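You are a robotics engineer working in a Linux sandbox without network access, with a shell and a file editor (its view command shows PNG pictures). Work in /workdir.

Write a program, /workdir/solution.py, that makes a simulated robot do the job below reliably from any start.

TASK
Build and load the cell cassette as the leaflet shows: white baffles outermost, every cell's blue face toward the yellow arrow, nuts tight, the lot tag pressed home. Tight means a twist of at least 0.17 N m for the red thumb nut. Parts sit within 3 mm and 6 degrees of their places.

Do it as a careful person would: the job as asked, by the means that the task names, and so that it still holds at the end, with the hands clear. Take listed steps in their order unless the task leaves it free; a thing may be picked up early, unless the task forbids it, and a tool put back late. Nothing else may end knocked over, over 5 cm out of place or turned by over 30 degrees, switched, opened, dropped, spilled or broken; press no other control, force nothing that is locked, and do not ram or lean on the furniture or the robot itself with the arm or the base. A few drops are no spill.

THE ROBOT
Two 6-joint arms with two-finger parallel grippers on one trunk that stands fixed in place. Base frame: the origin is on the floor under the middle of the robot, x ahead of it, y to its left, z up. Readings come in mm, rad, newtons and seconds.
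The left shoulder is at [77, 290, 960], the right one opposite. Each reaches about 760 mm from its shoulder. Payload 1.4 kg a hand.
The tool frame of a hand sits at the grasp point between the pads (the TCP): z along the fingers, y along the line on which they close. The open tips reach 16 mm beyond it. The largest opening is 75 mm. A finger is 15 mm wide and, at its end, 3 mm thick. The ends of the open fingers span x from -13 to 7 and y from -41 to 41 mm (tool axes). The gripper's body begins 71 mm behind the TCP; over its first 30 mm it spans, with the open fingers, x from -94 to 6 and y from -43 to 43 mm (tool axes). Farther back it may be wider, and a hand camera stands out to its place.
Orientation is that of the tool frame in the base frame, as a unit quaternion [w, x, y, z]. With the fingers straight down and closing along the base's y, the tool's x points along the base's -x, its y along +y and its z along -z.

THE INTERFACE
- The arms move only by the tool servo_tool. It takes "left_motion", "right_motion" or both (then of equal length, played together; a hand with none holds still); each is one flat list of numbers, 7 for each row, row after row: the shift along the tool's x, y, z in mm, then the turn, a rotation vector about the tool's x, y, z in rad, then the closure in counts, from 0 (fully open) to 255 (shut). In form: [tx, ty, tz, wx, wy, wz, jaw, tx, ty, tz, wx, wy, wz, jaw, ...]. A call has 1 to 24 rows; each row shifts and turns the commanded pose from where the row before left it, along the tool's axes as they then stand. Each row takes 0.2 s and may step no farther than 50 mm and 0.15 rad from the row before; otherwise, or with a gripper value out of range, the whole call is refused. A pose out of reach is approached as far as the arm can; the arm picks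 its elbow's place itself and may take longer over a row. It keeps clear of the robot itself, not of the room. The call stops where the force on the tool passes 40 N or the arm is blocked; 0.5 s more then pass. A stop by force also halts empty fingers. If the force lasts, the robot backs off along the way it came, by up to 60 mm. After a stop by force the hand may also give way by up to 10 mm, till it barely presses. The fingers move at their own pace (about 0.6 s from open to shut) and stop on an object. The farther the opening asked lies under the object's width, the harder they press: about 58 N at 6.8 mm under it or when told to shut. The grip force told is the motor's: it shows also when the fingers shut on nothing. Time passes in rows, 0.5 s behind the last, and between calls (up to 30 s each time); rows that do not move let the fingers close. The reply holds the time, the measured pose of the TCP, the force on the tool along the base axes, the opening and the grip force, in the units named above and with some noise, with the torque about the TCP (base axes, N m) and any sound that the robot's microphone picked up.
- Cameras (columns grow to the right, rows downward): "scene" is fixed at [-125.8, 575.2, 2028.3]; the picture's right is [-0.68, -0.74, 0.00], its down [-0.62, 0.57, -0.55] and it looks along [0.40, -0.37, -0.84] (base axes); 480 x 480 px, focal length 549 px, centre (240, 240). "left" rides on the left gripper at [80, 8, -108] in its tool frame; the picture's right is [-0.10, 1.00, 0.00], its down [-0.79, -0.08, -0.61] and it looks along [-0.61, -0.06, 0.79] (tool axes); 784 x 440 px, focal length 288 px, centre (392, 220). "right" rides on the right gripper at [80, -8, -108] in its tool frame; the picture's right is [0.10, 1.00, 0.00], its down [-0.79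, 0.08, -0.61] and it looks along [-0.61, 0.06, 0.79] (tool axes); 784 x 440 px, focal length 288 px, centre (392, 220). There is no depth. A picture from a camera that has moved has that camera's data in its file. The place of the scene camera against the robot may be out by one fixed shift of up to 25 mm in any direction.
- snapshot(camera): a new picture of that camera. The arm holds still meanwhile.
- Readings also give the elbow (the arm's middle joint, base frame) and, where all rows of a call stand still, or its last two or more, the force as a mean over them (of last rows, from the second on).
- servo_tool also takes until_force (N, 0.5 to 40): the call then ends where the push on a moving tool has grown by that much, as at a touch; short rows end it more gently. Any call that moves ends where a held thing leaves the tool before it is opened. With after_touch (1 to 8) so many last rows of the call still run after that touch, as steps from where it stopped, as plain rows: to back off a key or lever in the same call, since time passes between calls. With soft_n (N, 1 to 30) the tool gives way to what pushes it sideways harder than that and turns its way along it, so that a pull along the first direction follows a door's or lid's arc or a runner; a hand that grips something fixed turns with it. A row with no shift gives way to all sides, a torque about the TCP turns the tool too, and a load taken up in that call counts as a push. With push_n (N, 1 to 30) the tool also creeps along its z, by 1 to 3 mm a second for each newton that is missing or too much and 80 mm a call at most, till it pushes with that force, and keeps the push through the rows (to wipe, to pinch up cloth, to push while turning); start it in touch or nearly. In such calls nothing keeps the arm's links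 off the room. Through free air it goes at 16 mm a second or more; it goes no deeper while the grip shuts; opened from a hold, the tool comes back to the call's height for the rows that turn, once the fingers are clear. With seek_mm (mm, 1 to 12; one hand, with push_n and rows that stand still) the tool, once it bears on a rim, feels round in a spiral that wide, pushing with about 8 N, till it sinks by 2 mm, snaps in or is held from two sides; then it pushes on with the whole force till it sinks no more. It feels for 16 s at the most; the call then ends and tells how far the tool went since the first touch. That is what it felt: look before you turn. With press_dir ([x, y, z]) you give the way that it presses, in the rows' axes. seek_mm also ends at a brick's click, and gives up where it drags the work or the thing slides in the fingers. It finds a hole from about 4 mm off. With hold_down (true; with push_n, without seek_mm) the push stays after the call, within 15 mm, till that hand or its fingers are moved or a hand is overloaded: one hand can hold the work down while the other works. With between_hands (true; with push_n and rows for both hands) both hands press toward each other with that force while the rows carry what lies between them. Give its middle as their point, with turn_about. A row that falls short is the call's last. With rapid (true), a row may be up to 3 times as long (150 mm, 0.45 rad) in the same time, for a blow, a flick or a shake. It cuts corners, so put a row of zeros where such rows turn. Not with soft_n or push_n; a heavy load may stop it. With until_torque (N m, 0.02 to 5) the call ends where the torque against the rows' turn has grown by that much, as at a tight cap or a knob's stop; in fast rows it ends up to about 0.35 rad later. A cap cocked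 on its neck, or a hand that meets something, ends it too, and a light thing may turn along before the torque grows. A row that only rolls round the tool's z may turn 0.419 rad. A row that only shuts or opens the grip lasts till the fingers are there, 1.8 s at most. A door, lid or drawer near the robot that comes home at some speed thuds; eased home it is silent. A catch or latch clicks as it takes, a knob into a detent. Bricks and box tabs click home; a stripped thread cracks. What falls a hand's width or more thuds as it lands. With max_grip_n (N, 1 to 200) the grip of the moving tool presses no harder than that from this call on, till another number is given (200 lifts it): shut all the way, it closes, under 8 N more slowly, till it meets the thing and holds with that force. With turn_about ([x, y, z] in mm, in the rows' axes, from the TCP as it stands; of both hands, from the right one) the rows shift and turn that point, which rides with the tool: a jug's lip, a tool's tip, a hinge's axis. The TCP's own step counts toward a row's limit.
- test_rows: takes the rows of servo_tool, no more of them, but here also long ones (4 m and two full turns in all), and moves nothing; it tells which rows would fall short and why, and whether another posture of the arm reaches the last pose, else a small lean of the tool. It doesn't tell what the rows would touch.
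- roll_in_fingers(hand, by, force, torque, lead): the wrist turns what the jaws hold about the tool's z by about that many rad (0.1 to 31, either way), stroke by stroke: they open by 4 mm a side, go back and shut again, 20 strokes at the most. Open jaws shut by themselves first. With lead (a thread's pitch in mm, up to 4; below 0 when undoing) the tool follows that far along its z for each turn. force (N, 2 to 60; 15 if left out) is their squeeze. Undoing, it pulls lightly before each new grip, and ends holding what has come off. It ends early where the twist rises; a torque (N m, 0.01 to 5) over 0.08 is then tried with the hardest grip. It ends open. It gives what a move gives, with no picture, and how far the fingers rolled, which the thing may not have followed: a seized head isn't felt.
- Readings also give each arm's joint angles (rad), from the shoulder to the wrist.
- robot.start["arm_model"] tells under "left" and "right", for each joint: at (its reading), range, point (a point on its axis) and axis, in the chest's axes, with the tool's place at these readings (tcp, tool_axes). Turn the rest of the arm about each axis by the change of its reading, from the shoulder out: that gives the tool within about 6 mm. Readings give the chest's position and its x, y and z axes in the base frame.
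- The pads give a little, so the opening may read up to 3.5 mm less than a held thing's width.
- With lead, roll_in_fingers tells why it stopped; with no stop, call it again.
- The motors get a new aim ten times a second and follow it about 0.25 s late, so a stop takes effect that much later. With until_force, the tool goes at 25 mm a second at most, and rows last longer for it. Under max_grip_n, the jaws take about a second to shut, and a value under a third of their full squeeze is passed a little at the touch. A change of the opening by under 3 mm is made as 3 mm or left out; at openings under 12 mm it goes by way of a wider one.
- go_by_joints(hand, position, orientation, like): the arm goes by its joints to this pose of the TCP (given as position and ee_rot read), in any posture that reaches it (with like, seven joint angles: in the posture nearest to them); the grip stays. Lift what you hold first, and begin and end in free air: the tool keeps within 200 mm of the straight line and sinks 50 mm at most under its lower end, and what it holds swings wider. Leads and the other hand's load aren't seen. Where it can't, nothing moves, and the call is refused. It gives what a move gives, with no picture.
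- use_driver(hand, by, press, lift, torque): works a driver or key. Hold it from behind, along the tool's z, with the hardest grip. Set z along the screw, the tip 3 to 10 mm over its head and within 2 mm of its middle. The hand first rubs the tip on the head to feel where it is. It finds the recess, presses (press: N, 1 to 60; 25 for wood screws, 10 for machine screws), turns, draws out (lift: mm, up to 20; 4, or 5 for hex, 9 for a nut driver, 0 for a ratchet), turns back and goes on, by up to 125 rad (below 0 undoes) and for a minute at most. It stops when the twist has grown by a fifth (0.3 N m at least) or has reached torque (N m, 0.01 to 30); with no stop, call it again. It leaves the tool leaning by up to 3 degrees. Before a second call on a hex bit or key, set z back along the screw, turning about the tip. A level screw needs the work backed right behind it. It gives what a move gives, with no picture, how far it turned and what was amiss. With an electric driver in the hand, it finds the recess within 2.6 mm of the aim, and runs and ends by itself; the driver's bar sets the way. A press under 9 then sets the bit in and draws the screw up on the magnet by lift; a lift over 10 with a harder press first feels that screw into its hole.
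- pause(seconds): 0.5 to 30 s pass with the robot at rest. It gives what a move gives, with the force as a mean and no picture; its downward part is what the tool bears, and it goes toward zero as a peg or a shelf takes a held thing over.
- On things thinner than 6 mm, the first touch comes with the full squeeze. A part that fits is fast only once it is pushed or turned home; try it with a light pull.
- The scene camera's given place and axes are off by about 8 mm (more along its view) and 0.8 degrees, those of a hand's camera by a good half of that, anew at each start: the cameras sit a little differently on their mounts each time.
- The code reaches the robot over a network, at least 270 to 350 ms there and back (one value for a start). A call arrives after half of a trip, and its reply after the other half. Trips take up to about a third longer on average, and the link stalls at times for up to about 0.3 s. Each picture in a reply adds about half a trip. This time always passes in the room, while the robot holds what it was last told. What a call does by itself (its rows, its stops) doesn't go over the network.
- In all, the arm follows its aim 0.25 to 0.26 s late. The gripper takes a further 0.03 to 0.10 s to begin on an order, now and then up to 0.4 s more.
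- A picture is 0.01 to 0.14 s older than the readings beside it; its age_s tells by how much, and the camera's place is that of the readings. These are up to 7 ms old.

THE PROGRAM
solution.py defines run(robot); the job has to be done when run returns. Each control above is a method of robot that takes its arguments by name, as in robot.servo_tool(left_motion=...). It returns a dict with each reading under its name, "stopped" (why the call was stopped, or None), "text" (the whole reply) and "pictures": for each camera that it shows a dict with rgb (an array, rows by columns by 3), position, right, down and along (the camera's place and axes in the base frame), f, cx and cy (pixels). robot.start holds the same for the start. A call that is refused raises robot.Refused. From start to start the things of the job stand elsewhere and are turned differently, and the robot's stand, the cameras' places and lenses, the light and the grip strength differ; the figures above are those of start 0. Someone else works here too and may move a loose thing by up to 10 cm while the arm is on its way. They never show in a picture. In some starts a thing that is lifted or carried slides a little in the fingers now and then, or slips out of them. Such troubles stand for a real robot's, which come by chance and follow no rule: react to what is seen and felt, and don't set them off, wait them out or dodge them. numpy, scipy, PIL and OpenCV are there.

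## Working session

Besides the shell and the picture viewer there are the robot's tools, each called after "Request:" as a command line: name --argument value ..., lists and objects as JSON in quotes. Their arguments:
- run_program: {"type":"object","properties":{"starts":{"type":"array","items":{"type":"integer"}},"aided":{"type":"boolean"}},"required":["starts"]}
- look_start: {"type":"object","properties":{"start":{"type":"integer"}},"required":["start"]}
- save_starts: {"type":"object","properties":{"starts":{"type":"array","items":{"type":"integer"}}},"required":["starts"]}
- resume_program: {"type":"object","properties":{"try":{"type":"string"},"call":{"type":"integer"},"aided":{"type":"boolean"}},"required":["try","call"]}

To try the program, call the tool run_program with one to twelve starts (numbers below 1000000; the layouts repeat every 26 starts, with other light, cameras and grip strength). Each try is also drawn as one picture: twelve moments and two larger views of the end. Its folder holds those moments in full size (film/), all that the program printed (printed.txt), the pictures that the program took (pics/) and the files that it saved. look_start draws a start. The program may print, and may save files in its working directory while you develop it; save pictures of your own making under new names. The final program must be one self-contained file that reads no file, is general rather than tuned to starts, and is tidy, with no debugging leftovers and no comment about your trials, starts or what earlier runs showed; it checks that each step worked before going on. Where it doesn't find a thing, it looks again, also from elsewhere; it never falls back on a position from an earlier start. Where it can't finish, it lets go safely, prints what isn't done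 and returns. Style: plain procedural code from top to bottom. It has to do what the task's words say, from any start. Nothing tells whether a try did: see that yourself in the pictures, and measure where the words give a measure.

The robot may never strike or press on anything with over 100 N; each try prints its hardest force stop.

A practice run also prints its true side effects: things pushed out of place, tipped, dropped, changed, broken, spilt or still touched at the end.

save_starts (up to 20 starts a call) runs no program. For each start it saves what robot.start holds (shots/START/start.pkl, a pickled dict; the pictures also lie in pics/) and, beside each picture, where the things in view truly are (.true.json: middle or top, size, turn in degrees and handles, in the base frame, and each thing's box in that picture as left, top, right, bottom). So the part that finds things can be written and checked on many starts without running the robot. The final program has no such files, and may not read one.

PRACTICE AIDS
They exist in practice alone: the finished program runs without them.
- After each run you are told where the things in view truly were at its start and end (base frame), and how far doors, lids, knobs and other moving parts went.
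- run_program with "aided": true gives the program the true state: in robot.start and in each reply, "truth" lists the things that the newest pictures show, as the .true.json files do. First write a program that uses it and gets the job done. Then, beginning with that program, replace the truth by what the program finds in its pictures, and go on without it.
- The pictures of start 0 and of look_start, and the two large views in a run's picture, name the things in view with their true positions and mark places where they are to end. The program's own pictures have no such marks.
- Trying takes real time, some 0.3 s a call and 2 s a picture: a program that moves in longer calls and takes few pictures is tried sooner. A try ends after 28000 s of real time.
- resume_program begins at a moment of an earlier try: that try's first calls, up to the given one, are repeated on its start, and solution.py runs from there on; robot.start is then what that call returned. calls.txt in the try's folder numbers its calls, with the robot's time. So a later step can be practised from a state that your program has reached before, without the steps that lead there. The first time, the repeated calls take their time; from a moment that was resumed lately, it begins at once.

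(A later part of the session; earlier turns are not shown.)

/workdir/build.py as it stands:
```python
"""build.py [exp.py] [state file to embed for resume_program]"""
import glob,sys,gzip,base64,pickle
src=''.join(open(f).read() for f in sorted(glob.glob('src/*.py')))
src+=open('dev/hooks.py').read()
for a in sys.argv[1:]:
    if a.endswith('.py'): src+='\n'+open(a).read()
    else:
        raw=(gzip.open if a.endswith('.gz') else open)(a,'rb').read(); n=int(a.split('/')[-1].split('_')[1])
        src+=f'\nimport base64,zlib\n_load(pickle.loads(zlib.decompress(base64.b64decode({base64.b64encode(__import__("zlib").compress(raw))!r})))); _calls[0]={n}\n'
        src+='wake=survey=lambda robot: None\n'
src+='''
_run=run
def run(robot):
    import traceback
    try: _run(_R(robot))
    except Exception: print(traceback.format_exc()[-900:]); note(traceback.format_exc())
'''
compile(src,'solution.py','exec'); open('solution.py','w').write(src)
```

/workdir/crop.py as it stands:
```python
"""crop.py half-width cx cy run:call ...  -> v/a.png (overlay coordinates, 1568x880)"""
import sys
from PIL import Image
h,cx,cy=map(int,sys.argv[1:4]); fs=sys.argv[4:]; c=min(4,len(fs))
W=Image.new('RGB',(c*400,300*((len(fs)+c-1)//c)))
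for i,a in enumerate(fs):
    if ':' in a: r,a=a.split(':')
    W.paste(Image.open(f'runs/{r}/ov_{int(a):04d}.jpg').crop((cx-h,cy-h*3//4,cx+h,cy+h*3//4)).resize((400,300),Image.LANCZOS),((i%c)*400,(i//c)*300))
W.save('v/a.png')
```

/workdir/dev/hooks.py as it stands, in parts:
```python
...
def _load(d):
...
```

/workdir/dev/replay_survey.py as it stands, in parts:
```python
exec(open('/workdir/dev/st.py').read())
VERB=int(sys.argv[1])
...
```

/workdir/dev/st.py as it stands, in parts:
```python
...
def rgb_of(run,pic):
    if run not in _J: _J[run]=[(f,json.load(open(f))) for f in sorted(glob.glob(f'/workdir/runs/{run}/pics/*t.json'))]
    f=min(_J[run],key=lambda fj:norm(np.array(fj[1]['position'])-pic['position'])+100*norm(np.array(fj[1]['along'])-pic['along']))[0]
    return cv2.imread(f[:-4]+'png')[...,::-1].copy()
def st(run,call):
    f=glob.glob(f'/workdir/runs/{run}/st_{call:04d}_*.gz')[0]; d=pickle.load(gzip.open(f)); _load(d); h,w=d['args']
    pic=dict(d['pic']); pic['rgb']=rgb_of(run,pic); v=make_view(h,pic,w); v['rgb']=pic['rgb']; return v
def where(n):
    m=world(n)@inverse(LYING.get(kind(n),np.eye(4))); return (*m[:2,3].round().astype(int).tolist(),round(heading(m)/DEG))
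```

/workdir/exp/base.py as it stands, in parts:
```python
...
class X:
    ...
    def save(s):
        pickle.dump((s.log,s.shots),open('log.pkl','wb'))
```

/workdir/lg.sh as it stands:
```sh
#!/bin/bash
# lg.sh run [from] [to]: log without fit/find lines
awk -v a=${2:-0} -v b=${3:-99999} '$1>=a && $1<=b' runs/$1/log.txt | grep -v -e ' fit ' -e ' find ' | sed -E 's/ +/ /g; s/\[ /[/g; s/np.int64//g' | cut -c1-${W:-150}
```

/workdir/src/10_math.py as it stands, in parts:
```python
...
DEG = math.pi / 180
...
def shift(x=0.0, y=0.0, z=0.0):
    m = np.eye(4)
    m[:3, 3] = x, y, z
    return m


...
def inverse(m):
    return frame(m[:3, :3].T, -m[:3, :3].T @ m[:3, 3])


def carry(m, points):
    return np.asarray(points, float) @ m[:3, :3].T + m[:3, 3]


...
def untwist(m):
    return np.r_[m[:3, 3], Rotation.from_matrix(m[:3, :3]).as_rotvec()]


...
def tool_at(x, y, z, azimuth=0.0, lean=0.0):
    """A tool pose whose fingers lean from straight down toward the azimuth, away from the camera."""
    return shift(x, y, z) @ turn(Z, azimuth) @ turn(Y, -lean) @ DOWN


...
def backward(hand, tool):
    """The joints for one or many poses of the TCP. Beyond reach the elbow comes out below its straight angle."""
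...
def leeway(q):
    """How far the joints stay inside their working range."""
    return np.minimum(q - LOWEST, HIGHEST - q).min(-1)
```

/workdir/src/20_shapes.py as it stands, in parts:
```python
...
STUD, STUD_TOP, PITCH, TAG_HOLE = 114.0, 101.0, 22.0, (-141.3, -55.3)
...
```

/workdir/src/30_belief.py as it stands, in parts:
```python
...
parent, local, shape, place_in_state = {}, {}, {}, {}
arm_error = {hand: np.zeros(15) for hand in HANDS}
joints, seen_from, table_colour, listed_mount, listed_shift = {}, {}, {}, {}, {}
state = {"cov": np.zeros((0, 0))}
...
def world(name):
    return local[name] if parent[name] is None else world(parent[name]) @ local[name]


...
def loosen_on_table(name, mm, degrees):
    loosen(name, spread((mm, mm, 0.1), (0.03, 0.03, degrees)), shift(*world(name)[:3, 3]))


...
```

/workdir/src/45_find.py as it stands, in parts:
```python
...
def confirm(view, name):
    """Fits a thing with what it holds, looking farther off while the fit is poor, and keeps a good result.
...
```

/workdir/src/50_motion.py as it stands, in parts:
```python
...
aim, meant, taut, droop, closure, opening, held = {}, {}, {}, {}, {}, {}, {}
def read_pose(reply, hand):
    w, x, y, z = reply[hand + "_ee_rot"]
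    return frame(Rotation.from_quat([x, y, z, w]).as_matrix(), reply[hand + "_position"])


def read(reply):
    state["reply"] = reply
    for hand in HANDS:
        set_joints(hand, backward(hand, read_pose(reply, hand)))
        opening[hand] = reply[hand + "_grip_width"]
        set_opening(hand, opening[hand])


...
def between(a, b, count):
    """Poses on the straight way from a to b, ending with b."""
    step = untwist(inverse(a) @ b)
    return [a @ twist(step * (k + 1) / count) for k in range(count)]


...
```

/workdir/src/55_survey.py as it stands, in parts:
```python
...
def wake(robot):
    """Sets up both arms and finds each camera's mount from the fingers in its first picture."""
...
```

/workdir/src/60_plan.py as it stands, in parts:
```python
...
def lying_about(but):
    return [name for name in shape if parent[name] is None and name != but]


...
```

```bash
cd /workdir && W=170 ./lg.sh 024_start6 | tail -40; echo; W=150 ./lg.sh 024_start7 | grep -v arrive | head -90
```

```text
19 50.9 blue [0.98 0.76 0.82 0.81 0.91 0.93 0.91 0. 0. 0. 0. 0. 0. 0. 0. 0. 0. 0. ]
19 50.9 CHECKPOINT survey
21 61.3 SOUGHT tag True
21 61.3 choose tag 0 [2.17] [2.17]
26 75.2 arrive left [-0.63 0.23 -0.01 7.09 -2.96 12.14]
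27 77.6 arrive left [-0.49 -0.64 -0.13 1.57 -4.73 1.47]
30 81.4 at grasp tag [0.49 -0.05 -0.35 0.07 -0.33 0.23]
31 82.9 shut 15.5
33 84.9 in hand [-2.01 -0.08 2.23 0.25 3.7 -0.18]
35 91.6 TEXT servo_tool stopped in row 16 (left hand): the held thing left the tool; the commanded pose is now the measured one
35 95.4 TROUBLE stopped in row 16 (left hand): the held thing left the tool; the commanded pose is now the measured one
35 95.4 CHECKPOINT tag
37 100.4 SOUGHT tag False
39 105.8 SOUGHT tag False
41 112.5 SOUGHT tag True
41 112.5 CHECKPOINT tag
43 117.2 SOUGHT tag True
43 117.2 choose tag 0 [1000] [1000]

18 48.6 blue [0.99 0.85 0.88 0.92 0.92 0.92 0.93 0. 0. 0. 0. 0. 0. 0. 0. 0. 0. 0. ]
18 48.6 CHECKPOINT survey
20 60.4 SOUGHT tag True
20 60.4 choose tag 0 [1000] [1000]
28 77.7 at grasp tag [0.55 -0.22 0.67 0.24 0.24 0.15]
29 79.1 shut 15.8
31 81.2 in hand [-0.15 -0.07 -1.35 0.05 0.67 0.13]
43 105.1 CHECKPOINT tag
47 118.5 SOUGHT tag True
47 118.5 choose tag 0 [2.72] [2.72]
57 146.3 at grasp tag [1.83 -2.07 -0.21 0.29 0.46 -0.05]
58 147.8 shut 15.6
60 149.6 in hand [-3.13 0.01 -1.58 -0.02 -0.09 -0.01]
67 168.6 hover tag 0 [-9. 1.65 12.44]
69 172.4 hover tag 0 [7.6 -1.56 15.37]
73 180.9 hover tag 0 [3.85 -0.4 15.27]
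78 190.7 hover tag 0 [0.4 0.4 6.41]
81 195.0 dip tag [-2.17 -0.1 6.14] [0.4, 0.4, 0.1]
88 205.8 pushed (8, 16) [-6.37 0.03 4.64]
93 216.8 hover tag -0.8 [0.98 0.42 16. ]
97 225.6 hover tag -0.8 [0.03 -0.2 14.28]
100 230.1 dip tag [-1.11 -0.71 5.93] [0.0, -1.0, 1.3]
107 241.4 pushed (8, 16) [-1.41 -0.68 6.01]
114 253.4 pushed (16, 22) [-1.15 -0.6 5.7 ]
126 282.6 IN SEAT tag [14.78 -0.72 14.57] True
126 282.6 CHECKPOINT tag
128 288.2 choose tag 0 [2.28] [2.28]
130 295.4 TROUBLE tag is not where it was
131 300.7 CHECKPOINT tag
133 306.4 SOUGHT base True
133 306.4 CHECKPOINT tag
135 311.5 choose tag 0 [2.26] [2.26]
143 333.2 at grasp tag [-1.72 0.01 1.34 0.48 -0.58 0.32]
144 334.6 shut 15.8
146 336.5 POOR HOLD tag
146 336.5 in hand [2.55 0. -1.76 0. 0.75 0. ]
149 348.4 POOR HOLD tag
153 357.3 POOR HOLD tag
153 357.3 hover tag 0 [0.69 -0.76 14.03]
157 366.3 POOR HOLD tag
157 366.3 hover tag 0 [-1.64 0.77 14.72]
161 375.5 POOR HOLD tag
161 375.5 hover tag 0 [1.06 0.44 14.11]
164 380.6 POOR HOLD tag
164 380.6 dip tag [-0.71 -0.09 4.79] [-0.7, -0.7, 1.1]
171 392.6 pushed (8, 16) [-0.4 -1.61 1.42]
180 413.1 IN SEAT tag [1.3 -0.97 1.28] True
180 413.1 CHECKPOINT tag
188 429.1 at grasp tag [0.49 1.35 0.68 -0.44 -0.05 0.1 ]
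189 430.6 shut 15.6
191 433.6 press 12.0 [1.04 1.68 2.83] [0.6, -0.2, 14.0]
193 436.7 press 22.5 [1.57 3.1 4.27] [0.0, -0.8, 23.9]
195 439.5 press 30 [4.33 5.98 8.02] [-0.2, -0.3, 30.4]
197 442.1 press 30 [4.73 5.81 8.15] [-0.4, -0.2, 32.4]
199 445.3 press 12.0 [1.31 1.26 2.37] [0.1, 0.3, 11.3]
201 448.4 press 0 [1.22 -0.02 0.85] [-0.2, -0.2, -1.3]
204 452.0 PRESSED True [[0.01 -0.05 2.68]]
212 467.2 at grasp tag [-0.44 -0.29 -0.21 -0.2 -0.09 -0.19]
213 468.8 shut 15.4
215 472.0 press 14.0 [-0.02 1.4 1.07] [1.4, 0.0, 16.0]
217 475.1 press 26.25 [1.39 5.12 2.98] [0.6, 0.0, 25.1]
219 478.1 press 35 [3.1 7.12 6.51] [0.2, -0.2, 34.5]
221 480.8 press 35 [3.25 6.93 6.81] [0.2, 0.3, 35.2]
223 484.1 press 14.0 [0.03 1.12 1.2 ] [0.9, 0.6, 14.4]
225 487.4 press 0 [-0.43 -0.37 -0.48] [-0.4, 0.4, -0.4]
228 491.1 PRESSED True [[0. 0.04 2.35]]
236 506.5 at grasp tag [-0.15 1.16 0.22 -0.23 0.02 0.08]
237 508.0 shut 15.6
239 511.3 press 14.4 [0.28 3.1 1.53] [-1.2, -1.0, 15.6]
241 514.4 press 27.0 [2.85 7.6 3.65] [0.2, -1.9, 26.3]
243 517.4 press 36 [4.87 9.92 6.25] [-0.3, -0.6, 34.5]
245 519.9 press 36 [4.22 9.37 6.65] [-2.1, -1.6, 37.1]
247 523.6 press 14.4 [0.05 2.55 1.66] [-1.5, -0.1, 14.0]
249 527.0 press 0 [-1.01 0.76 0.05] [-0.5, -1.1, 0.0]
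252 530.5 PRESSED True [[0.02 0.05 2.51]]
252 530.5 CHECKPOINT tag
260 546.0 at grasp tag [0.59 0.36 0.26 -0.05 0.07 0.25]
261 547.5 shut 15.6
263 550.4 press 12.0 [0.73 0.78 2.27] [-0.3, 0.1, 15.2]
265 553.3 press 22.5 [1.6 2.19 3.51] [-0.2, 0.9, 24.3]
267 556.1 press 30 [4.3 5.48 7.31] [-1.0, -0.2, 30.3]
269 558.6 press 30 [4.07 5.59 7.66] [-1.9, -1.0, 32.6]
271 561.8 press 12.0 [1.52 0.46 1.84] [0.3, 1.7, 12.0]
273 564.9 press 0 [1.03 -0.63 0.52] [0.2, 0.6, -0.6]
276 568.6 PRESSED True [[0.01 -0. 2.55]]
284 584.0 at grasp tag [-1.05 -0.38 0.38 0.12 -0.01 -0.39]
285 585.5 shut 15.4
287 588.6 press 14.0 [-0.48 0.66 1.98] [-1.4, 0.2, 15.5]
289 591.5 press 26.25 [0.11 3.86 4.27] [-0.6, -0.6, 26.7]
291 594.5 press 35 [1.53 6.42 7.62] [0.0, -2.7, 34.5]
```

```bash
cd /workdir && python crop.py 200 784 440 024_start6:21 24 28 33 024_start7:31 60 62 67 69 73 78 81 88 100 114 126 2>&1 | tail -3; ls runs/024_start7/ov_* | head -50 | tr '\n' ' ' | sed 's/runs.024_start7.ov_//g; s/.jpg//g'; ls runs/024_start6/ov_* | tr '\n' ' ' | sed 's/runs.024_start6.ov_//g; s/.jpg//g'
```

```text
    fp = builtins.open(filename, "rb")
FileNotFoundError: [Errno 2] No such file or directory: 'runs/024_start7/ov_0062.jpg'
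0018 0020 0022 0026 0031 0034 0043 0047 0051 0055 0060 0063 0067 0069 0073 0078 0081 0088 0093 0097 0100 0107 0114 0119 0121 0123 0126 0128 0130 0133 0135 0137 0141 0146 0149 0153 0157 0161 0164 0171 0176 0178 0180 0182 0186 0204 0206 0210 0228 0230 0019 0021 0024 0028 0033 0037 0039 0041 0043 
```

```bash
cd /workdir && python crop.py 160 784 440 024_start6:21 24 28 33 024_start7:31 60 63 67 69 73 78 81 88 100 114 126 2>&1 | tail -3
```

```text
(no output)
```

View /workdir/v/a.png

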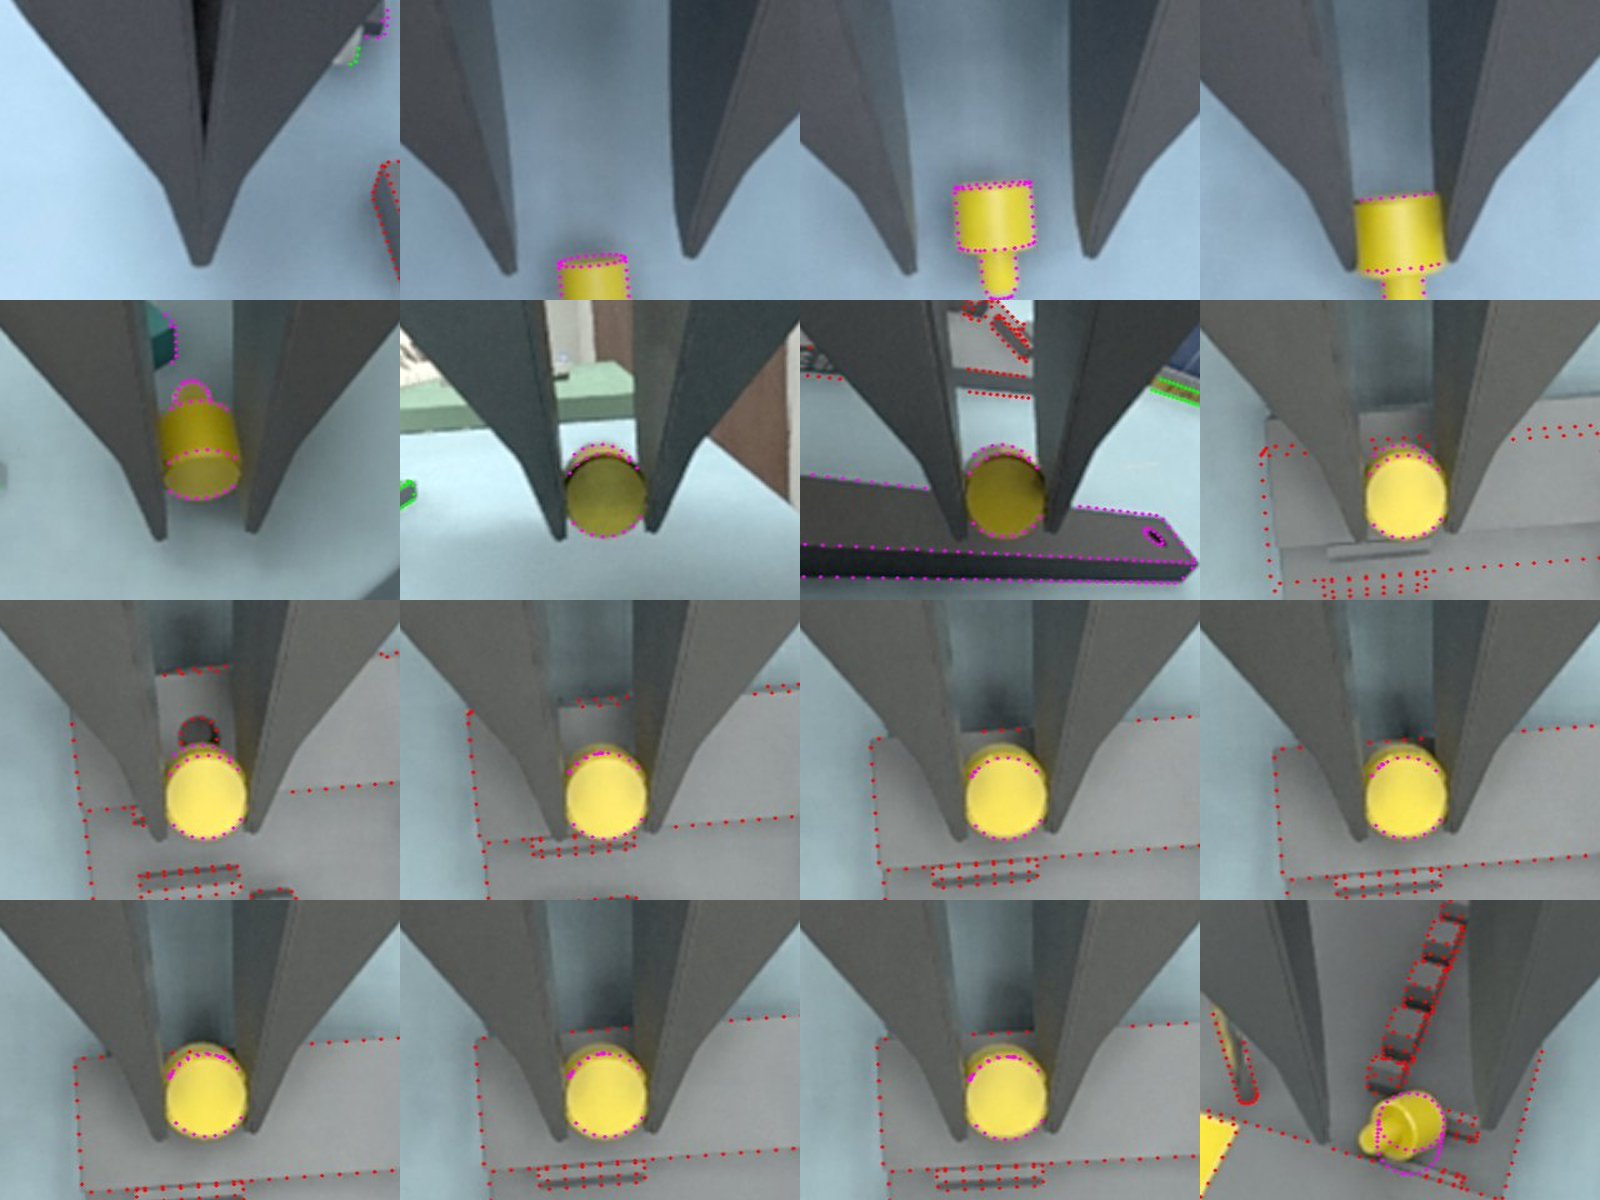

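```bash
cd /workdir && awk '$1>=44 && $1<=82' runs/024_start7/log.txt | sed -E 's/ +/ /g; s/\[ /[/g' | grep -v -e 'fit nut' -e 'fit comb' -e 'fit block' -e 'fit stand' -e 'fit rack' -e find| cut -c1-130; sed -n 58,68p runs/024_start7/calls.txt | cut -c1-200
```

```text
47 118.5 fit base 0 0.92 4182.18
47 118.5 fit bar 0 0.99 892.68
47 118.5 fit tag 0 0.95 166.18
47 118.5 SOUGHT tag True
47 118.5 choose tag 0 [2.72] [2.72]
51 132.8 fit base 0 0.89 1616.62
51 132.8 fit bar 0 0.99 353.03
51 132.8 fit tag 0 0.92 138.49
53 139.2 arrive left [2.32 -2.37 -0.41 3.72 4.39 -3.51]
54 141.7 arrive left [0.66 -0.94 0.04 -2.22 2.27 0.52]
55 141.7 fit base 0 0.82 1348.83
55 141.7 fit base 1 0.83 1350.73
55 141.7 fit base 4 0.83 1351.13
55 141.7 fit bar 0 0.93 431.04
55 141.7 fit tag 0 0.96 165.67
57 146.3 at grasp tag [1.83 -2.07 -0.21 0.29 0.46 -0.05]
58 147.8 shut 15.6
60 149.6 fit tag 0 0.95 99.39
60 149.6 fit base 0 0.84 1332.02
60 149.6 fit base 1 0.83 1335.6
60 149.6 fit base 4 0.83 1335.89
60 149.6 fit bar 0 0.99 448.3
60 149.6 in hand [-3.13 0.01 -1.58 -0.02 -0.09 -0.01]
63 157.1 fit tag 0 1.0 99.48
63 157.1 fit base 0 0.87 3176.21
63 157.1 fit bar 0 1.0 1411.93
64 163.6 arrive left [-1.08 6.05 6.13 -17.73 -20.11 -2.31]
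65 166.0 arrive left [-1.79 0.79 3.1 -2.82 -11.4 8.36]
66 168.6 arrive left [-1.14 0.45 0.1 0.11 -1.2 0.08]
67 168.6 fit tag 0 0.82 99.69
67 168.6 fit tag 1 0.87 99.83
67 168.6 fit base 0 0.88 3829.75
67 168.6 fit bar 0 0.95 793.41
67 168.6 hover tag 0 [-9. 1.65 12.44]
68 172.4 arrive left [-0.04 0.02 0.31 -0.98 -2.8 -5.19]
69 172.4 fit tag 0 0.92 99.95
69 172.4 fit base 0 0.89 3887.03
69 172.4 fit bar 0 0.94 832.59
69 172.4 hover tag 0 [7.6 -1.56 15.37]
70 175.9 arrive left [-0.67 -1.61 0.03 2.54 -5.23 2.34]
71 178.4 arrive left [0.25 -0.2 0.59 0.73 -2.06 6.07]
72 180.9 arrive left [-0.12 -0.58 -1.16 4.19 -0.58 1.42]
73 180.9 fit tag 0 0.85 100.22
73 180.9 fit tag 1 0.85 104.19
73 180.9 fit tag 4 0.89 94.7
73 180.9 fit base 0 0.87 3874.93
73 180.9 fit bar 0 0.94 795.96
73 180.9 hover tag 0 [3.85 -0.4 15.27]
75 185.7 arrive left [-0.49 -0.19 0. -4.48 -1.29 1.53]
76 188.2 arrive left [0.31 1.34 0.79 -5.19 2.5 -1.68]
77 190.7 arrive left [1.3 0.07 -0.61 -1.5 1.9 0.96]
78 190.7 fit tag 0 0.79 90.0
78 190.7 fit tag 1 0.78 92.83
78 190.7 fit tag 4 0.89 73.33
78 190.7 fit base 0 0.86 3565.12
78 190.7 fit base 1 0.86 3564.67
78 190.7 fit base 4 0.86 3565.94
78 190.7 fit bar 0 0.98 762.29
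78 190.7 hover tag 0 [0.4 0.4 6.41]
81 195.0 fit tag 0 0.89 68.54
81 195.0 fit base 0 0.87 3563.67
81 195.0 fit bar 0 0.99 748.55
81 195.0 dip tag [-2.17 -0.1 6.14] [0.4, 0.4, 0.1]
58 147.8 s servo_tool
59 149.6 s servo_tool
60 150.0 s snapshot
61 156.0 s servo_tool
62 157.1 s servo_tool
63 157.4 s snapshot
64 163.6 s servo_tool
65 166.0 s servo_tool
66 168.6 s servo_tool
67 168.9 s snapshot
68 172.4 s servo_tool
```

View /workdir/runs/024_start7/ov_0063.jpg

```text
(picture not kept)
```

```bash
cd /workdir && cat > /tmp/t2.py <<'EOF'
exec(open('/workdir/dev/st.py').read())
np.set_printoptions(precision=3,suppress=True,linewidth=200)
for c in (60,63,67):
    d=pickle.load(gzip.open(glob.glob(f'runs/024_start7/st_{c:04d}_*.gz')[0])); _load(d)
    h='left'; print(c,'joints',joints[h],'meant',meant[h],'aim',backward(h,aim[h]),'droop',droop[h]); print('   tcp',world(h)[:3,3],world(h)[:3,2],'pic',d['pic']['position'],d['pic']['age_s'] if 'age_s' in d['pic'] else '', world(h+' eye')[:3,3])
    print('   ',state['reply']['text'][:600].replace('\n',' | '))
print(where('base'),carry(world('base'),(*TAG_HOLE,16)))
EOF
python /tmp/t2.py
```

```text
60 joints [ 0.9    0.611  2.032 -0.21   1.139 -0.481] meant [ 0.9    0.613  2.026 -0.206  1.137 -0.481] aim [ 0.905  0.595  2.035 -0.199  1.144 -0.476] droop [-0.001 -0.005  0.003  0.001 -0.001 -0.002]
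   tcp [310.843 -85.009 777.703] [ 0.035 -0.692 -0.721] pic [311.7  36.9 803.2] 0.097 [313.592  51.511 801.733]
    time_s: 149.6 | left_position: [308.4, -95.0, 787.0] | left_ee_rot: [0.29, 0.641, 0.659, -0.267] | left_ft_force: [1.4, -0.7, -0.9] | left_moment: [-0.03, 0.03, -0.01] | left_grip_width: 15.6 | left_gripper_force: 52.9 | left_joint angles: [0.899, 0.611, 0.0, 2.032, -0.209, 1.138, -0.482] | left_elbow: [166.9, 166.1, 1175.9] | right_position: [333.4, -463.2, 970.1] | right_ee_rot: [0.058, -0.018, 0.998, -0.01] | right_ft_force: [0.3, -0.1, 0.2] | right_moment: [-0.02, -0.01, -0.01] | right_grip_width: 0.0 | right_gripper_force: 37.5 | right_joint angles: [-0.49, 0.218, 0.0, 1.607, 1.206, 1.531, -0.524] | right_elbow: [128.0,
63 joints [ 0.473  0.314  2.497 -0.068  1.007  0.171] meant [-0.269  0.646  2.201  0.429  0.785  1.322] aim [ 0.442  0.353  2.466 -0.037  0.973  0.203] droop [-0.025  0.025 -0.025  0.025 -0.025  0.025]
   tcp [266.94   93.885 784.641] [ 0.029 -0.603 -0.797] pic [192.  183.7 843.5] 0.093 [192.667 192.657 847.352]
    time_s: 157.1 | left_position: [265.4, 87.9, 787.9] | left_ee_rot: [0.094, 0.196, 0.923, -0.319] | left_ft_force: [0.0, 0.3, 0.2] | left_moment: [0.0, 0.0, -0.03] | left_grip_width: 15.6 | left_gripper_force: 52.8 | left_joint angles: [0.473, 0.314, 0.0, 2.496, -0.065, 1.007, 0.171] | left_elbow: [149.9, 253.8, 1211.1] | left hand out of reach, approached as far as the arm can: row 1 (row 1: the arm would meet the robot's body; short by 5.0 mm and 0.087 rad) | right_position: [333.6, -463.4, 970.4] | right_ee_rot: [0.059, -0.018, 0.998, -0.009] | right_ft_force: [1.3, -1.6, 0.0] | right_moment: [-0.01, 0.03, 0.0] | right
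67 joints [-0.265  0.684  2.202  0.384  0.784  1.334] meant [-0.267  0.686  2.203  0.383  0.786  1.331] aim [-0.284  0.722  2.186  0.383  0.786  1.35 ] droop [-0.013  0.025 -0.011  0.005 -0.007  0.023]
   tcp [370.06  228.806 786.806] [ 0.072 -0.714 -0.697] pic [350.7 248.1 915.8] 0.08 [358.387 251.042 923.083]
    time_s: 168.6 | left_position: [364.9, 229.4, 784.3] | left_ee_rot: [0.246, 0.678, -0.625, 0.299] | left_ft_force: [-0.9, 0.5, 0.6] | left_moment: [-0.01, 0.05, 0.02] | left_grip_width: 15.6 | left_gripper_force: 52.7 | left_joint angles: [-0.265, 0.686, 0.0, 2.201, 0.386, 0.784, 1.332] | left_elbow: [241.0, 349.0, 1163.8] | right_position: [333.7, -463.6, 970.9] | right_ee_rot: [0.059, -0.018, 0.998, -0.01] | right_ft_force: [0.1, 0.9, 0.6] | right_moment: [-0.02, -0.01, -0.01] | right_grip_width: 0.0 | right_gripper_force: 37.0 | right_joint angles: [-0.49, 0.218, 0.0, 1.606, 1.206, 1.531, -0.524] | right_elbow: [128.0, -3
(439, 89, -84) [370.013 223.817 756.53 ]
```

```bash
cd /workdir && cat dev/lib.py && cat > /tmp/t3.py <<'EOF'
exec(open('/workdir/dev/st.py').read())
np.set_printoptions(precision=2,suppress=True,linewidth=200)
VERB=1
for c in (55,63,67):
    v=st('024_start7',c)
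    rel=lambda n: inverse(world(n))@world('left eye')
    for name in lying_about(None): loosen_on_table(name,.6,.3)
    r0=rel('base'); b0=rel('bar')
    confirm(v,'base'); r1=rel('base'); print(c,'base move',untwist(r1@inverse(r0))*(1,1,1,57,57,57),'misfit',untwist(local['left'])*(1,1,1,57,57,57))
    confirm(v,'bar'); r2=rel('base'); print(c,'base move',untwist(r2@inverse(r1))*(1,1,1,57,57,57),'bar',untwist(rel('bar')@inverse(b0))*(1,1,1,57,57,57),'misfit',untwist(local['left'])*(1,1,1,57,57,57))
    print(arm_error['left'][:9]/DEG, arm_error['left'][9:]*(1,1,1,57,57,57), untwist(inverse(listed_mount['left'])@local['left eye'])*(1,1,1,57,57,57))
    print('bar tilt',world('bar')[2],'base',world('base')[2])
EOF
python /tmp/t3.py
```

```text
import pickle,sys,time,glob,json,os
for _f in sorted(glob.glob('/workdir/src/[1-4]*.py')): exec(compile(open(_f).read(),_f,'exec'))
np.set_printoptions(precision=2,suppress=True,linewidth=170)
def overlay(view,rgb,names,scale=2):
    im=cv2.resize(rgb,None,fx=scale,fy=scale,interpolation=cv2.INTER_CUBIC); im=(255*(im/max(1,np.percentile(rgb,99.5))).clip(0,1)**.7).astype(np.uint8)
    for i,n in enumerate(names):
        uv=project(view,carry(inverse(world(view['hand']+' eye'))@world(n),visible(view,n)['at']))
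        for u,v in uv: cv2.circle(im,(int(((u+.5)*scale-.5)*16),int(((v+.5)*scale-.5)*16)),int(8*scale),[(255,0,0),(0,255,0),(255,0,255)][i%3],-1,cv2.LINE_AA,4)
    return im[::-1,::-1].copy()
def sheet(ims,out,cols=1):
    ims=list(ims)
    while len(ims)%cols: ims.append(ims[0]*0)
    cv2.imwrite(out,np.vstack([np.hstack(ims[i:i+cols]) for i in range(0,len(ims),cols)])[...,::-1])
def reset(st):
    for d in(parent,local,shape,place_in_state,joints,seen_from,table_colour): d.clear()
    state['cov']=np.zeros((0,0)); leaflet.clear()
    for h in HANDS: arm_error[h]=np.zeros(15)
    import types; wake(types.SimpleNamespace(start=st))
def start(k): return pickle.load(open(f'/workdir/shots/{k%26}/start.pkl','rb'))
PAL=np.array([(70,70,70),(255,255,255),(0,200,150),(255,0,0),(255,255,0),(0,0,255),(150,200,230)],np.uint8)
def maskpic(v):
    im=np.zeros(v['image'].shape,np.uint8)
    for i in(0,6,1,5,2,3,4): im[v['maps'][8+i]==0]=PAL[i]
    return im[::-1,::-1]
VERB=0
def note(*a):
    if VERB: print(*[round(float(x),2) if isinstance(x,(float,np.floating)) else x for x in a])
def trace(*a): pass
def checkpoint(*a): pass
  fit base 0 0.84 1345.28
  fit base 1 0.83 1349.6
  fit base 4 0.83 1351.25
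55 base move [ 0.57  0.47 -0.22  0.11  0.01 -0.12] misfit [ 0.65  0.31 -0.22 -0.19  0.24  0.1 ]
  fit bar 0 0.98 430.13
55 base move [-0.06 -0.07  0.05  0.02  0.01  0.03] bar [-0.4   0.23 -0.4  -0.13 -0.04  0.05] misfit [ 0.63  0.17 -0.18 -0.23  0.25  0.09]
[ 1.39  1.01  0.26  1.37  0.19  1.73  0.35 -0.01  0.26] [12.92  4.06 -2.42  0.06 -1.38  0.78] [ 1.53  0.97 -3.97 -0.01 -0.36  0.04]
bar tilt [ -0.     0.     1.   739.43] base [ -0.    -0.     1.   740.25]
  fit base 0 0.86 3176.05
  fit base 1 0.91 3180.28
63 base move [ 0.46  0.32  0.19  0.1   0.13 -0.12] misfit [ 0.05 -0.06  0.15 -0.17  0.06  0.08]
  fit bar 0 1.0 1411.26
63 base move [-0.06 -0.28  0.08 -0.03  0.03  0.01] bar [-0.55  0.75  0.81  0.06 -0.41 -0.15] misfit [ 0.54 -0.97 -0.02 -0.23  0.17  0.08]
[ 1.4   1.02  0.23  1.4   0.18  1.73  0.38 -0.09  0.21] [12.89  4.13 -2.46  0.07 -1.38  0.78] [ 1.49  0.96 -3.91  0.01 -0.35  0.03]
bar tilt [ -0.01   0.     1.   739.15] base [ -0.    -0.     1.   740.37]
  fit base 0 0.88 3836.3
67 base move [-0.8  -0.8  -0.47  0.48  0.12  0.  ] misfit [-0.43  0.63  0.1   0.12 -0.05  0.24]
  fit bar 0 0.96 793.19
67 base move [ 0.03  0.03 -0.08 -0.01  0.01  0.  ] bar [ 0.1  -1.41 -1.69 -0.38 -0.17 -0.46] misfit [-0.31  0.04  0.35  0.11 -0.05  0.24]
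[ 1.4   1.03  0.28  1.29  0.21  1.76  0.3  -0.16  0.36] [12.74  4.1  -2.33  0.11 -1.38  0.78] [ 1.7   0.97 -3.88  0.02 -0.43  0.05]
bar tilt [ -0.     0.     1.   739.27] base [ -0.    -0.     1.   740.29]
```

```bash
cd /workdir && cat > /tmp/t3.py <<'EOF'
exec(open('/workdir/dev/st.py').read())
np.set_printoptions(precision=2,suppress=True,linewidth=200)
VERB=0; ref=None
for c in (60,63,67,69,73,78,81,88,93,97,100,107,114):
    d=pickle.load(gzip.open(glob.glob(f'runs/024_start7/st_{c:04d}_*.gz')[0])); _load(d)
    ref=local['tag'] if ref is None else ref
    s=place_in_state['tag']
    print(c,'tag',untwist(inverse(ref)@local['tag'])*(1,1,1,57,57,57),'sd',np.sqrt(np.diag(state['cov'][s,s]))*(1,1,1,57,57,57),'eye in tag',carry(inverse(world('tag')),world('left eye')[:3,3]).round(),'tcp',carry(inverse(world('base')@shift(*TAG_HOLE,16)),world('left')[:3,3]),'mount',untwist(inverse(listed_mount['left'])@local['left eye'])[:3])
EOF
python /tmp/t3.py
```

```text
60 tag [0. 0. 0. 0. 0. 0.] sd [1.03 0.19 1.01 0.4  0.99 0.4 ] eye in tag [-32. -10. 150.] tcp [301.31 -90.46  21.3 ] mount [ 1.51  0.97 -3.98]
63 tag [-2.24 -0.01 -0.16 -0.02  0.04 -0.01] sd [0.32 0.18 0.94 0.4  0.96 0.4 ] eye in tag [-30. -10. 150.] tcp [ 118.67 -116.38   28.14] mount [ 1.5   0.96 -3.91]
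67 tag [-2.2  -0.05 -0.06 -0.04 -0.25 -0.01] sd [0.29 0.21 0.9  0.4  0.86 0.4 ] eye in tag [-29. -10. 150.] tcp [-4.98  0.49 30.27] mount [ 1.4   0.96 -3.9 ]
69 tag [-2.21 -0.    0.45  0.01  0.79 -0.01] sd [0.48 0.31 1.79 0.86 1.55 0.88] eye in tag [-32. -10. 149.] tcp [-6.12  0.02 29.02] mount [ 1.7   0.97 -3.88]
73 tag [-2.28 -0.04  0.73 -0.06  1.01 -0.03] sd [0.43 0.28 1.6  0.85 1.32 0.88] eye in tag [-32. -10. 148.] tcp [-4.96 -0.55 27.78] mount [ 1.69  0.95 -3.87]
78 tag [-0.57  0.16  2.09  1.06 -8.78 -0.17] sd [0.36 0.69 3.06 2.93 1.67 3.17] eye in tag [ -8.  -7. 151.] tcp [-6.21  0.09 26.95] mount [ 1.68  0.94 -3.87]
81 tag [  1.73   0.79  -4.62   1.56 -10.25   0.2 ] sd [0.93 0.94 3.66 4.07 4.2  4.41] eye in tag [ -5.  -6. 158.] tcp [-5.37 -0.71 27.99] mount [ 1.65  0.94 -3.87]
88 tag [  1.76   0.87  -5.57   1.63 -10.     0.24] sd [1.42 0.94 2.79 4.08 4.29 4.43] eye in tag [ -6.  -6. 159.] tcp [-9.76 -0.44 24.2 ] mount [ 1.7   0.94 -3.85]
93 tag [ 0.5   1.14 -4.37  2.5  -7.75  0.24] sd [0.65 0.81 2.69 3.58 2.9  4.48] eye in tag [-11.  -4. 157.] tcp [-5.92  0.84 35.6 ] mount [ 1.69  0.94 -3.86]
97 tag [ 0.38  1.15 -3.44  2.49 -8.14  0.23] sd [0.35 0.59 2.22 2.7  1.64 4.47] eye in tag [-10.  -4. 156.] tcp [-5.3  -0.49 33.07] mount [ 1.72  0.94 -3.84]
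100 tag [ 0.28  1.06 -2.64  2.34 -8.42  0.11] sd [0.33 0.6  2.38 2.57 1.54 4.31] eye in tag [ -9.  -5. 156.] tcp [-6.42 -0.63 24.39] mount [ 1.71  0.93 -3.84]
107 tag [ 0.23  1.   -2.4   2.17 -8.58  0.07] sd [1.09 0.59 2.31 2.46 1.68 4.3 ] eye in tag [ -9.  -5. 155.] tcp [-7.15  0.06 23.98] mount [ 1.72  0.93 -3.84]
114 tag [ 0.24  1.03 -2.27  2.12 -8.6   0.09] sd [1.09 0.57 2.29 2.34 1.7  4.3 ] eye in tag [ -9.  -5. 155.] tcp [-6.81 -0.42 24.34] mount [ 1.72  0.93 -3.84]
```

```bash
cd /workdir && awk '$1==63 || $1==67 || $1==69' runs/024_start7/log.txt | sed -E 's/ +/ /g; s/\[ /[/g' | cut -c1-130; W=150 ./lg.sh 024_start7 290 | grep -e PRESSED -e TROUBLE | tail -30 | awk '{printf "%s ", $0} END {print ""}' | cut -c1-1500; python crop.py 70 784 440 024_start7:180 204 228 252
```

```text
63 157.1 fit tag 0 1.0 99.48
63 157.1 fit base 0 0.87 3176.21
63 157.1 fit bar 0 1.0 1411.93
63 157.1 fit rack 0 0.8 336.98
63 157.1 fit rack 1 0.87 339.05
63 157.1 fit nut 1 0 0.82 101.41
63 157.1 fit nut 1 1 0.81 101.65
63 157.1 fit nut 1 4 0.81 101.47
67 168.6 fit tag 0 0.82 99.69
67 168.6 fit tag 1 0.87 99.83
67 168.6 fit base 0 0.88 3829.75
67 168.6 fit comb 2 0 0.99 1161.1
67 168.6 fit bar 0 0.95 793.41
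67 168.6 fit comb 1 0 0.83 530.86
67 168.6 fit comb 1 1 0.84 529.73
67 168.6 fit comb 1 4 0.97 446.4
67 168.6 hover tag 0 [-9. 1.65 12.44]
69 172.4 fit tag 0 0.92 99.95
69 172.4 fit base 0 0.89 3887.03
69 172.4 fit comb 2 0 0.97 298.57
69 172.4 fit bar 0 0.94 832.59
69 172.4 hover tag 0 [7.6 -1.56 15.37]
300 607.2 PRESSED True [[0.01 -0. 2.8 ]] 324 646.4 PRESSED True [[0.01 -0.05 2.82]] 348 684.3 PRESSED True [[0. -0.08 2.73]] 372 723.5 PRESSED True [[0.01 0. 2.13]] 396 762.4 PRESSED True [[0.02 -0.01 2.75]] 420 800.9 PRESSED True [[0.01 0.01 2.51]] 444 840.0 PRESSED True [[1.01 -0.13 1.85]] 468 879.2 PRESSED True [[0.3 -0.16 2.83]] 492 917.3 PRESSED True [[-0. -0.01 2.14]] 515 953.7 PRESSED True [[0.25 -0.11 2.8 ]] 539 992.9 PRESSED True [[0.01 -0.03 2.77]] 563 1030.9 PRESSED True [[0.01 -0.03 2.75]] 587 1069.4 PRESSED True [[0.01 -0.01 2.55]] 610 1105.9 PRESSED True [[0.6 0.14 2.26]] 634 1144.6 PRESSED True [[0.02 -0.01 3. ]] 658 1183.1 PRESSED True [[1.06 -0.29 1.93]] 682 1221.5 PRESSED True [[0.01 -0.07 2.87]] 
```

View /workdir/runs/024_start7/ov_0228.jpg

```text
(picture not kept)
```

```bash
cd /workdir && cat > /tmp/t3.py <<'EOF'
exec(open('/workdir/dev/st.py').read())
VERB=0
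for c in (21,33,37,43):
    d=pickle.load(gzip.open(glob.glob(f'runs/024_start6/st_{c:04d}_*.gz')[0])); _load(d)
    print(c,where('tag'),world('left')[:3,3],where('base'),state['table'])
d=pickle.load(open('runs/024_start6/cp_0035_tag.pkl','rb')); _load(d); print(where('tag'),state['reply']['text'])
EOF
python /tmp/t3.py; python - <<'EOF'
from PIL import Image
a=[Image.open(f'/workdir/runs/024_start6/ov_{c:04d}.jpg').resize((784,440)) for c in (37,39,41,43)]
W=Image.new('RGB',(1568,880))
for i,im in enumerate(a): W.paste(im,((i%2)*784,(i//2)*440))
W.save('/workdir/v/a.png')
EOF
```

```text
21 (255, 388, -96) [258.68 393.55 815.68] (419, -44, -108) (array([ 230.2 , -400.49]), array([569.89, 408.29]))
33 (254, 391, 106) [251.82 397.9  778.21] (418, -44, -108) (array([ 230.2 , -400.49]), array([569.89, 408.29]))
37 (381, 168, 0) [372.8  167.47 883.35] (418, -44, -108) (array([ 230.2 , -400.49]), array([569.89, 408.29]))
43 (270, 92, 92) [273.82  86.17 815.07] (418, -44, -108) (array([ 230.2 , -400.49]), array([569.89, 408.29]))
(381, 168, 0) time_s: 95.4
left_position: [381.1, 177.3, 867.4]
left_ee_rot: [0.283, 0.526, 0.73, -0.331]
left_ft_force: [-0.7, 0.0, -0.5]
left_moment: [0.03, 0.01, -0.02]
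left_grip_width: 0.0
left_gripper_force: 43.3
left_joint angles: [0.058, 0.298, 0.0, 2.079, 0.59, 0.682, -1.108]
left_elbow: [158.1, 294.2, 1212.0]
right_position: [399.8, -476.9, 963.7]
right_ee_rot: [0.174, -0.074, 0.982, 0.025]
right_ft_force: [0.7, 1.0, 0.7]
right_moment: [0.0, 0.04, -0.01]
right_grip_width: 0.0
right_gripper_force: 39.2
right_joint angles: [-0.515, 0.311, 0.0, 1.52, 1.042, 1.337, -0.634]
right_elbow: [148.0, -350.1, 1211.0]
left joints allow a turn about the tool's z of: [0.873, -3.316]
chest position: [-0.1, -0.0, 960.0]
chest axes: [[1.0, 0.0, 0.0], [0.0, 1.0, 0.0], [0.0, 0.0, 1.0]]
stopped in row 16 (left hand): the held thing left the tool; the commanded pose is now the measured one
```

View /workdir/v/a.png

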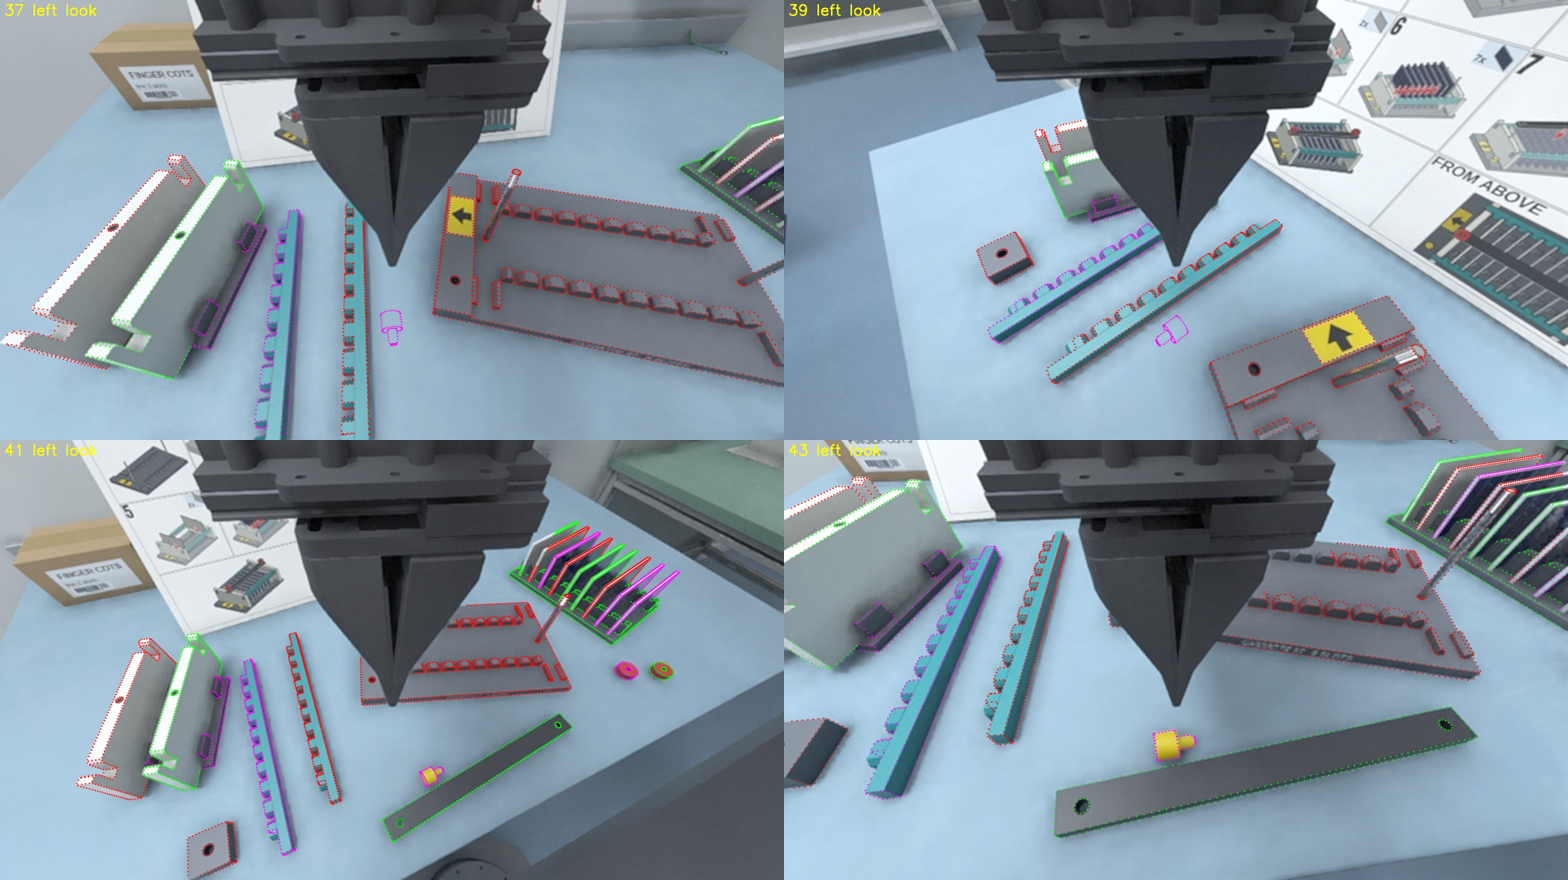

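```bash
cd /workdir && cat > exp/p1.py <<'EOF'
def run(robot):
    wake(robot); out=[]
    hand='left'; cur=read_pose(robot.start,hand)
    for y,z,az,lean in itertools.product((-50,100,250,400,520),(760,830,900),(-90,-45,0,45,90),(-30,0,25,50)):
        a=tool_at(390,y,z,az*DEG,lean*DEG); b=shift(-280)@a
        if leeway(backward(hand,a))<0.02: continue
        ps=[cur,*between(cur,a,2),b]
        rows=sum([untwist(inverse(p)@q).tolist()+[0] for p,q in zip(ps,ps[1:])],[])
        r=robot.r.test_rows(left_motion=rows)
        out.append((y,z,az,lean,r['text']))
    pickle.dump(out,open('probe.pkl','wb')); print(len(out)); print(out[0]); print(out[40])
EOF
python build.py exp/p1.py
```

```text
(no output)
```

Request:
run_program --starts '[0]'

```text
start 0: the program ran to its end; ended at 79 s after 209 calls; force stops 0; side effects: none; picture: runs/025_start0/film.png
truly, at the start (base frame, mm): cassette base middle [483.0, 70.0, 790.0], turned -96.0 degrees; end plate middle [465.0, 427.0, 781.0], turned -92.0 degrees; side comb middle [423.0, 285.0, 747.0], turned 8.0 degrees; end plate middle [463.0, 373.0, 781.0], turned -92.0 degrees; side comb middle [532.0, 502.0, 747.0], turned -168.0 degrees; baffle plate middle [587.0, -232.0, 780.0], turned -89.0 degrees; half-cut solar cell middle [433.0, -236.0, 780.0], turned -89.0 degrees; half-cut solar cell middle [455.0, -235.0, 780.0], turned -89.0 degrees; half-cut solar cell middle [477.0, -235.0, 780.0], turned -89.0 degrees; half-cut solar cell middle [499.0, -234.0, 780.0], turned -89.0 degrees; half-cut solar cell middle [521.0, -234.0, 780.0], turned -89.0 degrees; half-cut solar cell middle [543.0, -233.0, 780.0], turned -89.0 degrees; half-cut solar cell middle [565.0, -233.0, 780.0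], turned -89.0 degrees; baffle plate middle [609.0, -232.0, 780.0], turned -89.0 degrees; locking bar middle [285.0, -7.0, 745.0], turned -87.0 degrees; red thumb nut middle [323.0, -318.0, 747.0], turned -87.0 degrees
truly, at the end (base frame, mm): cassette base middle [483.0, 70.0, 790.0], turned -96.0 degrees; end plate middle [465.0, 427.0, 781.0], turned -92.0 degrees; side comb middle [423.0, 285.0, 747.0], turned 8.0 degrees; end plate middle [463.0, 373.0, 781.0], turned -92.0 degrees; side comb middle [532.0, 502.0, 747.0], turned -168.0 degrees; baffle plate middle [587.0, -232.0, 780.0], turned -89.0 degrees; half-cut solar cell middle [433.0, -236.0, 780.0], turned -89.0 degrees; half-cut solar cell middle [455.0, -235.0, 780.0], turned -89.0 degrees; half-cut solar cell middle [477.0, -235.0, 780.0], turned -89.0 degrees; half-cut solar cell middle [499.0, -234.0, 780.0], turned -89.0 degrees; half-cut solar cell middle [521.0, -234.0, 780.0], turned -89.0 degrees; half-cut solar cell middle [543.0, -233.0, 780.0], turned -89.0 degrees; half-cut solar cell middle [565.0, -233.0, 780.0], turned -89.0 degrees; baffle plate middle [609.0, -232.0, 780.0], turned -89.0 degrees; locking bar middle [285.0, -7.0, 745.0], turned -87.0 degrees; red thumb nut middle [323.0, -318.0, 747.0], turned -87.0 degrees
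209
(-50, 760, -90, 0, "left hand would fall short: row 3 (row 3: the arm would meet the robot's body; short by 117.0 mm and 0.0 rad; no clear posture reaches the last pose from here)")
(100, 760, 45, 0, "left hand would fall short: row 3 (row 3: the arm would meet the robot's body; short by 102.0 mm and 0.0 rad; no clear posture reaches the last pose from here)")
```

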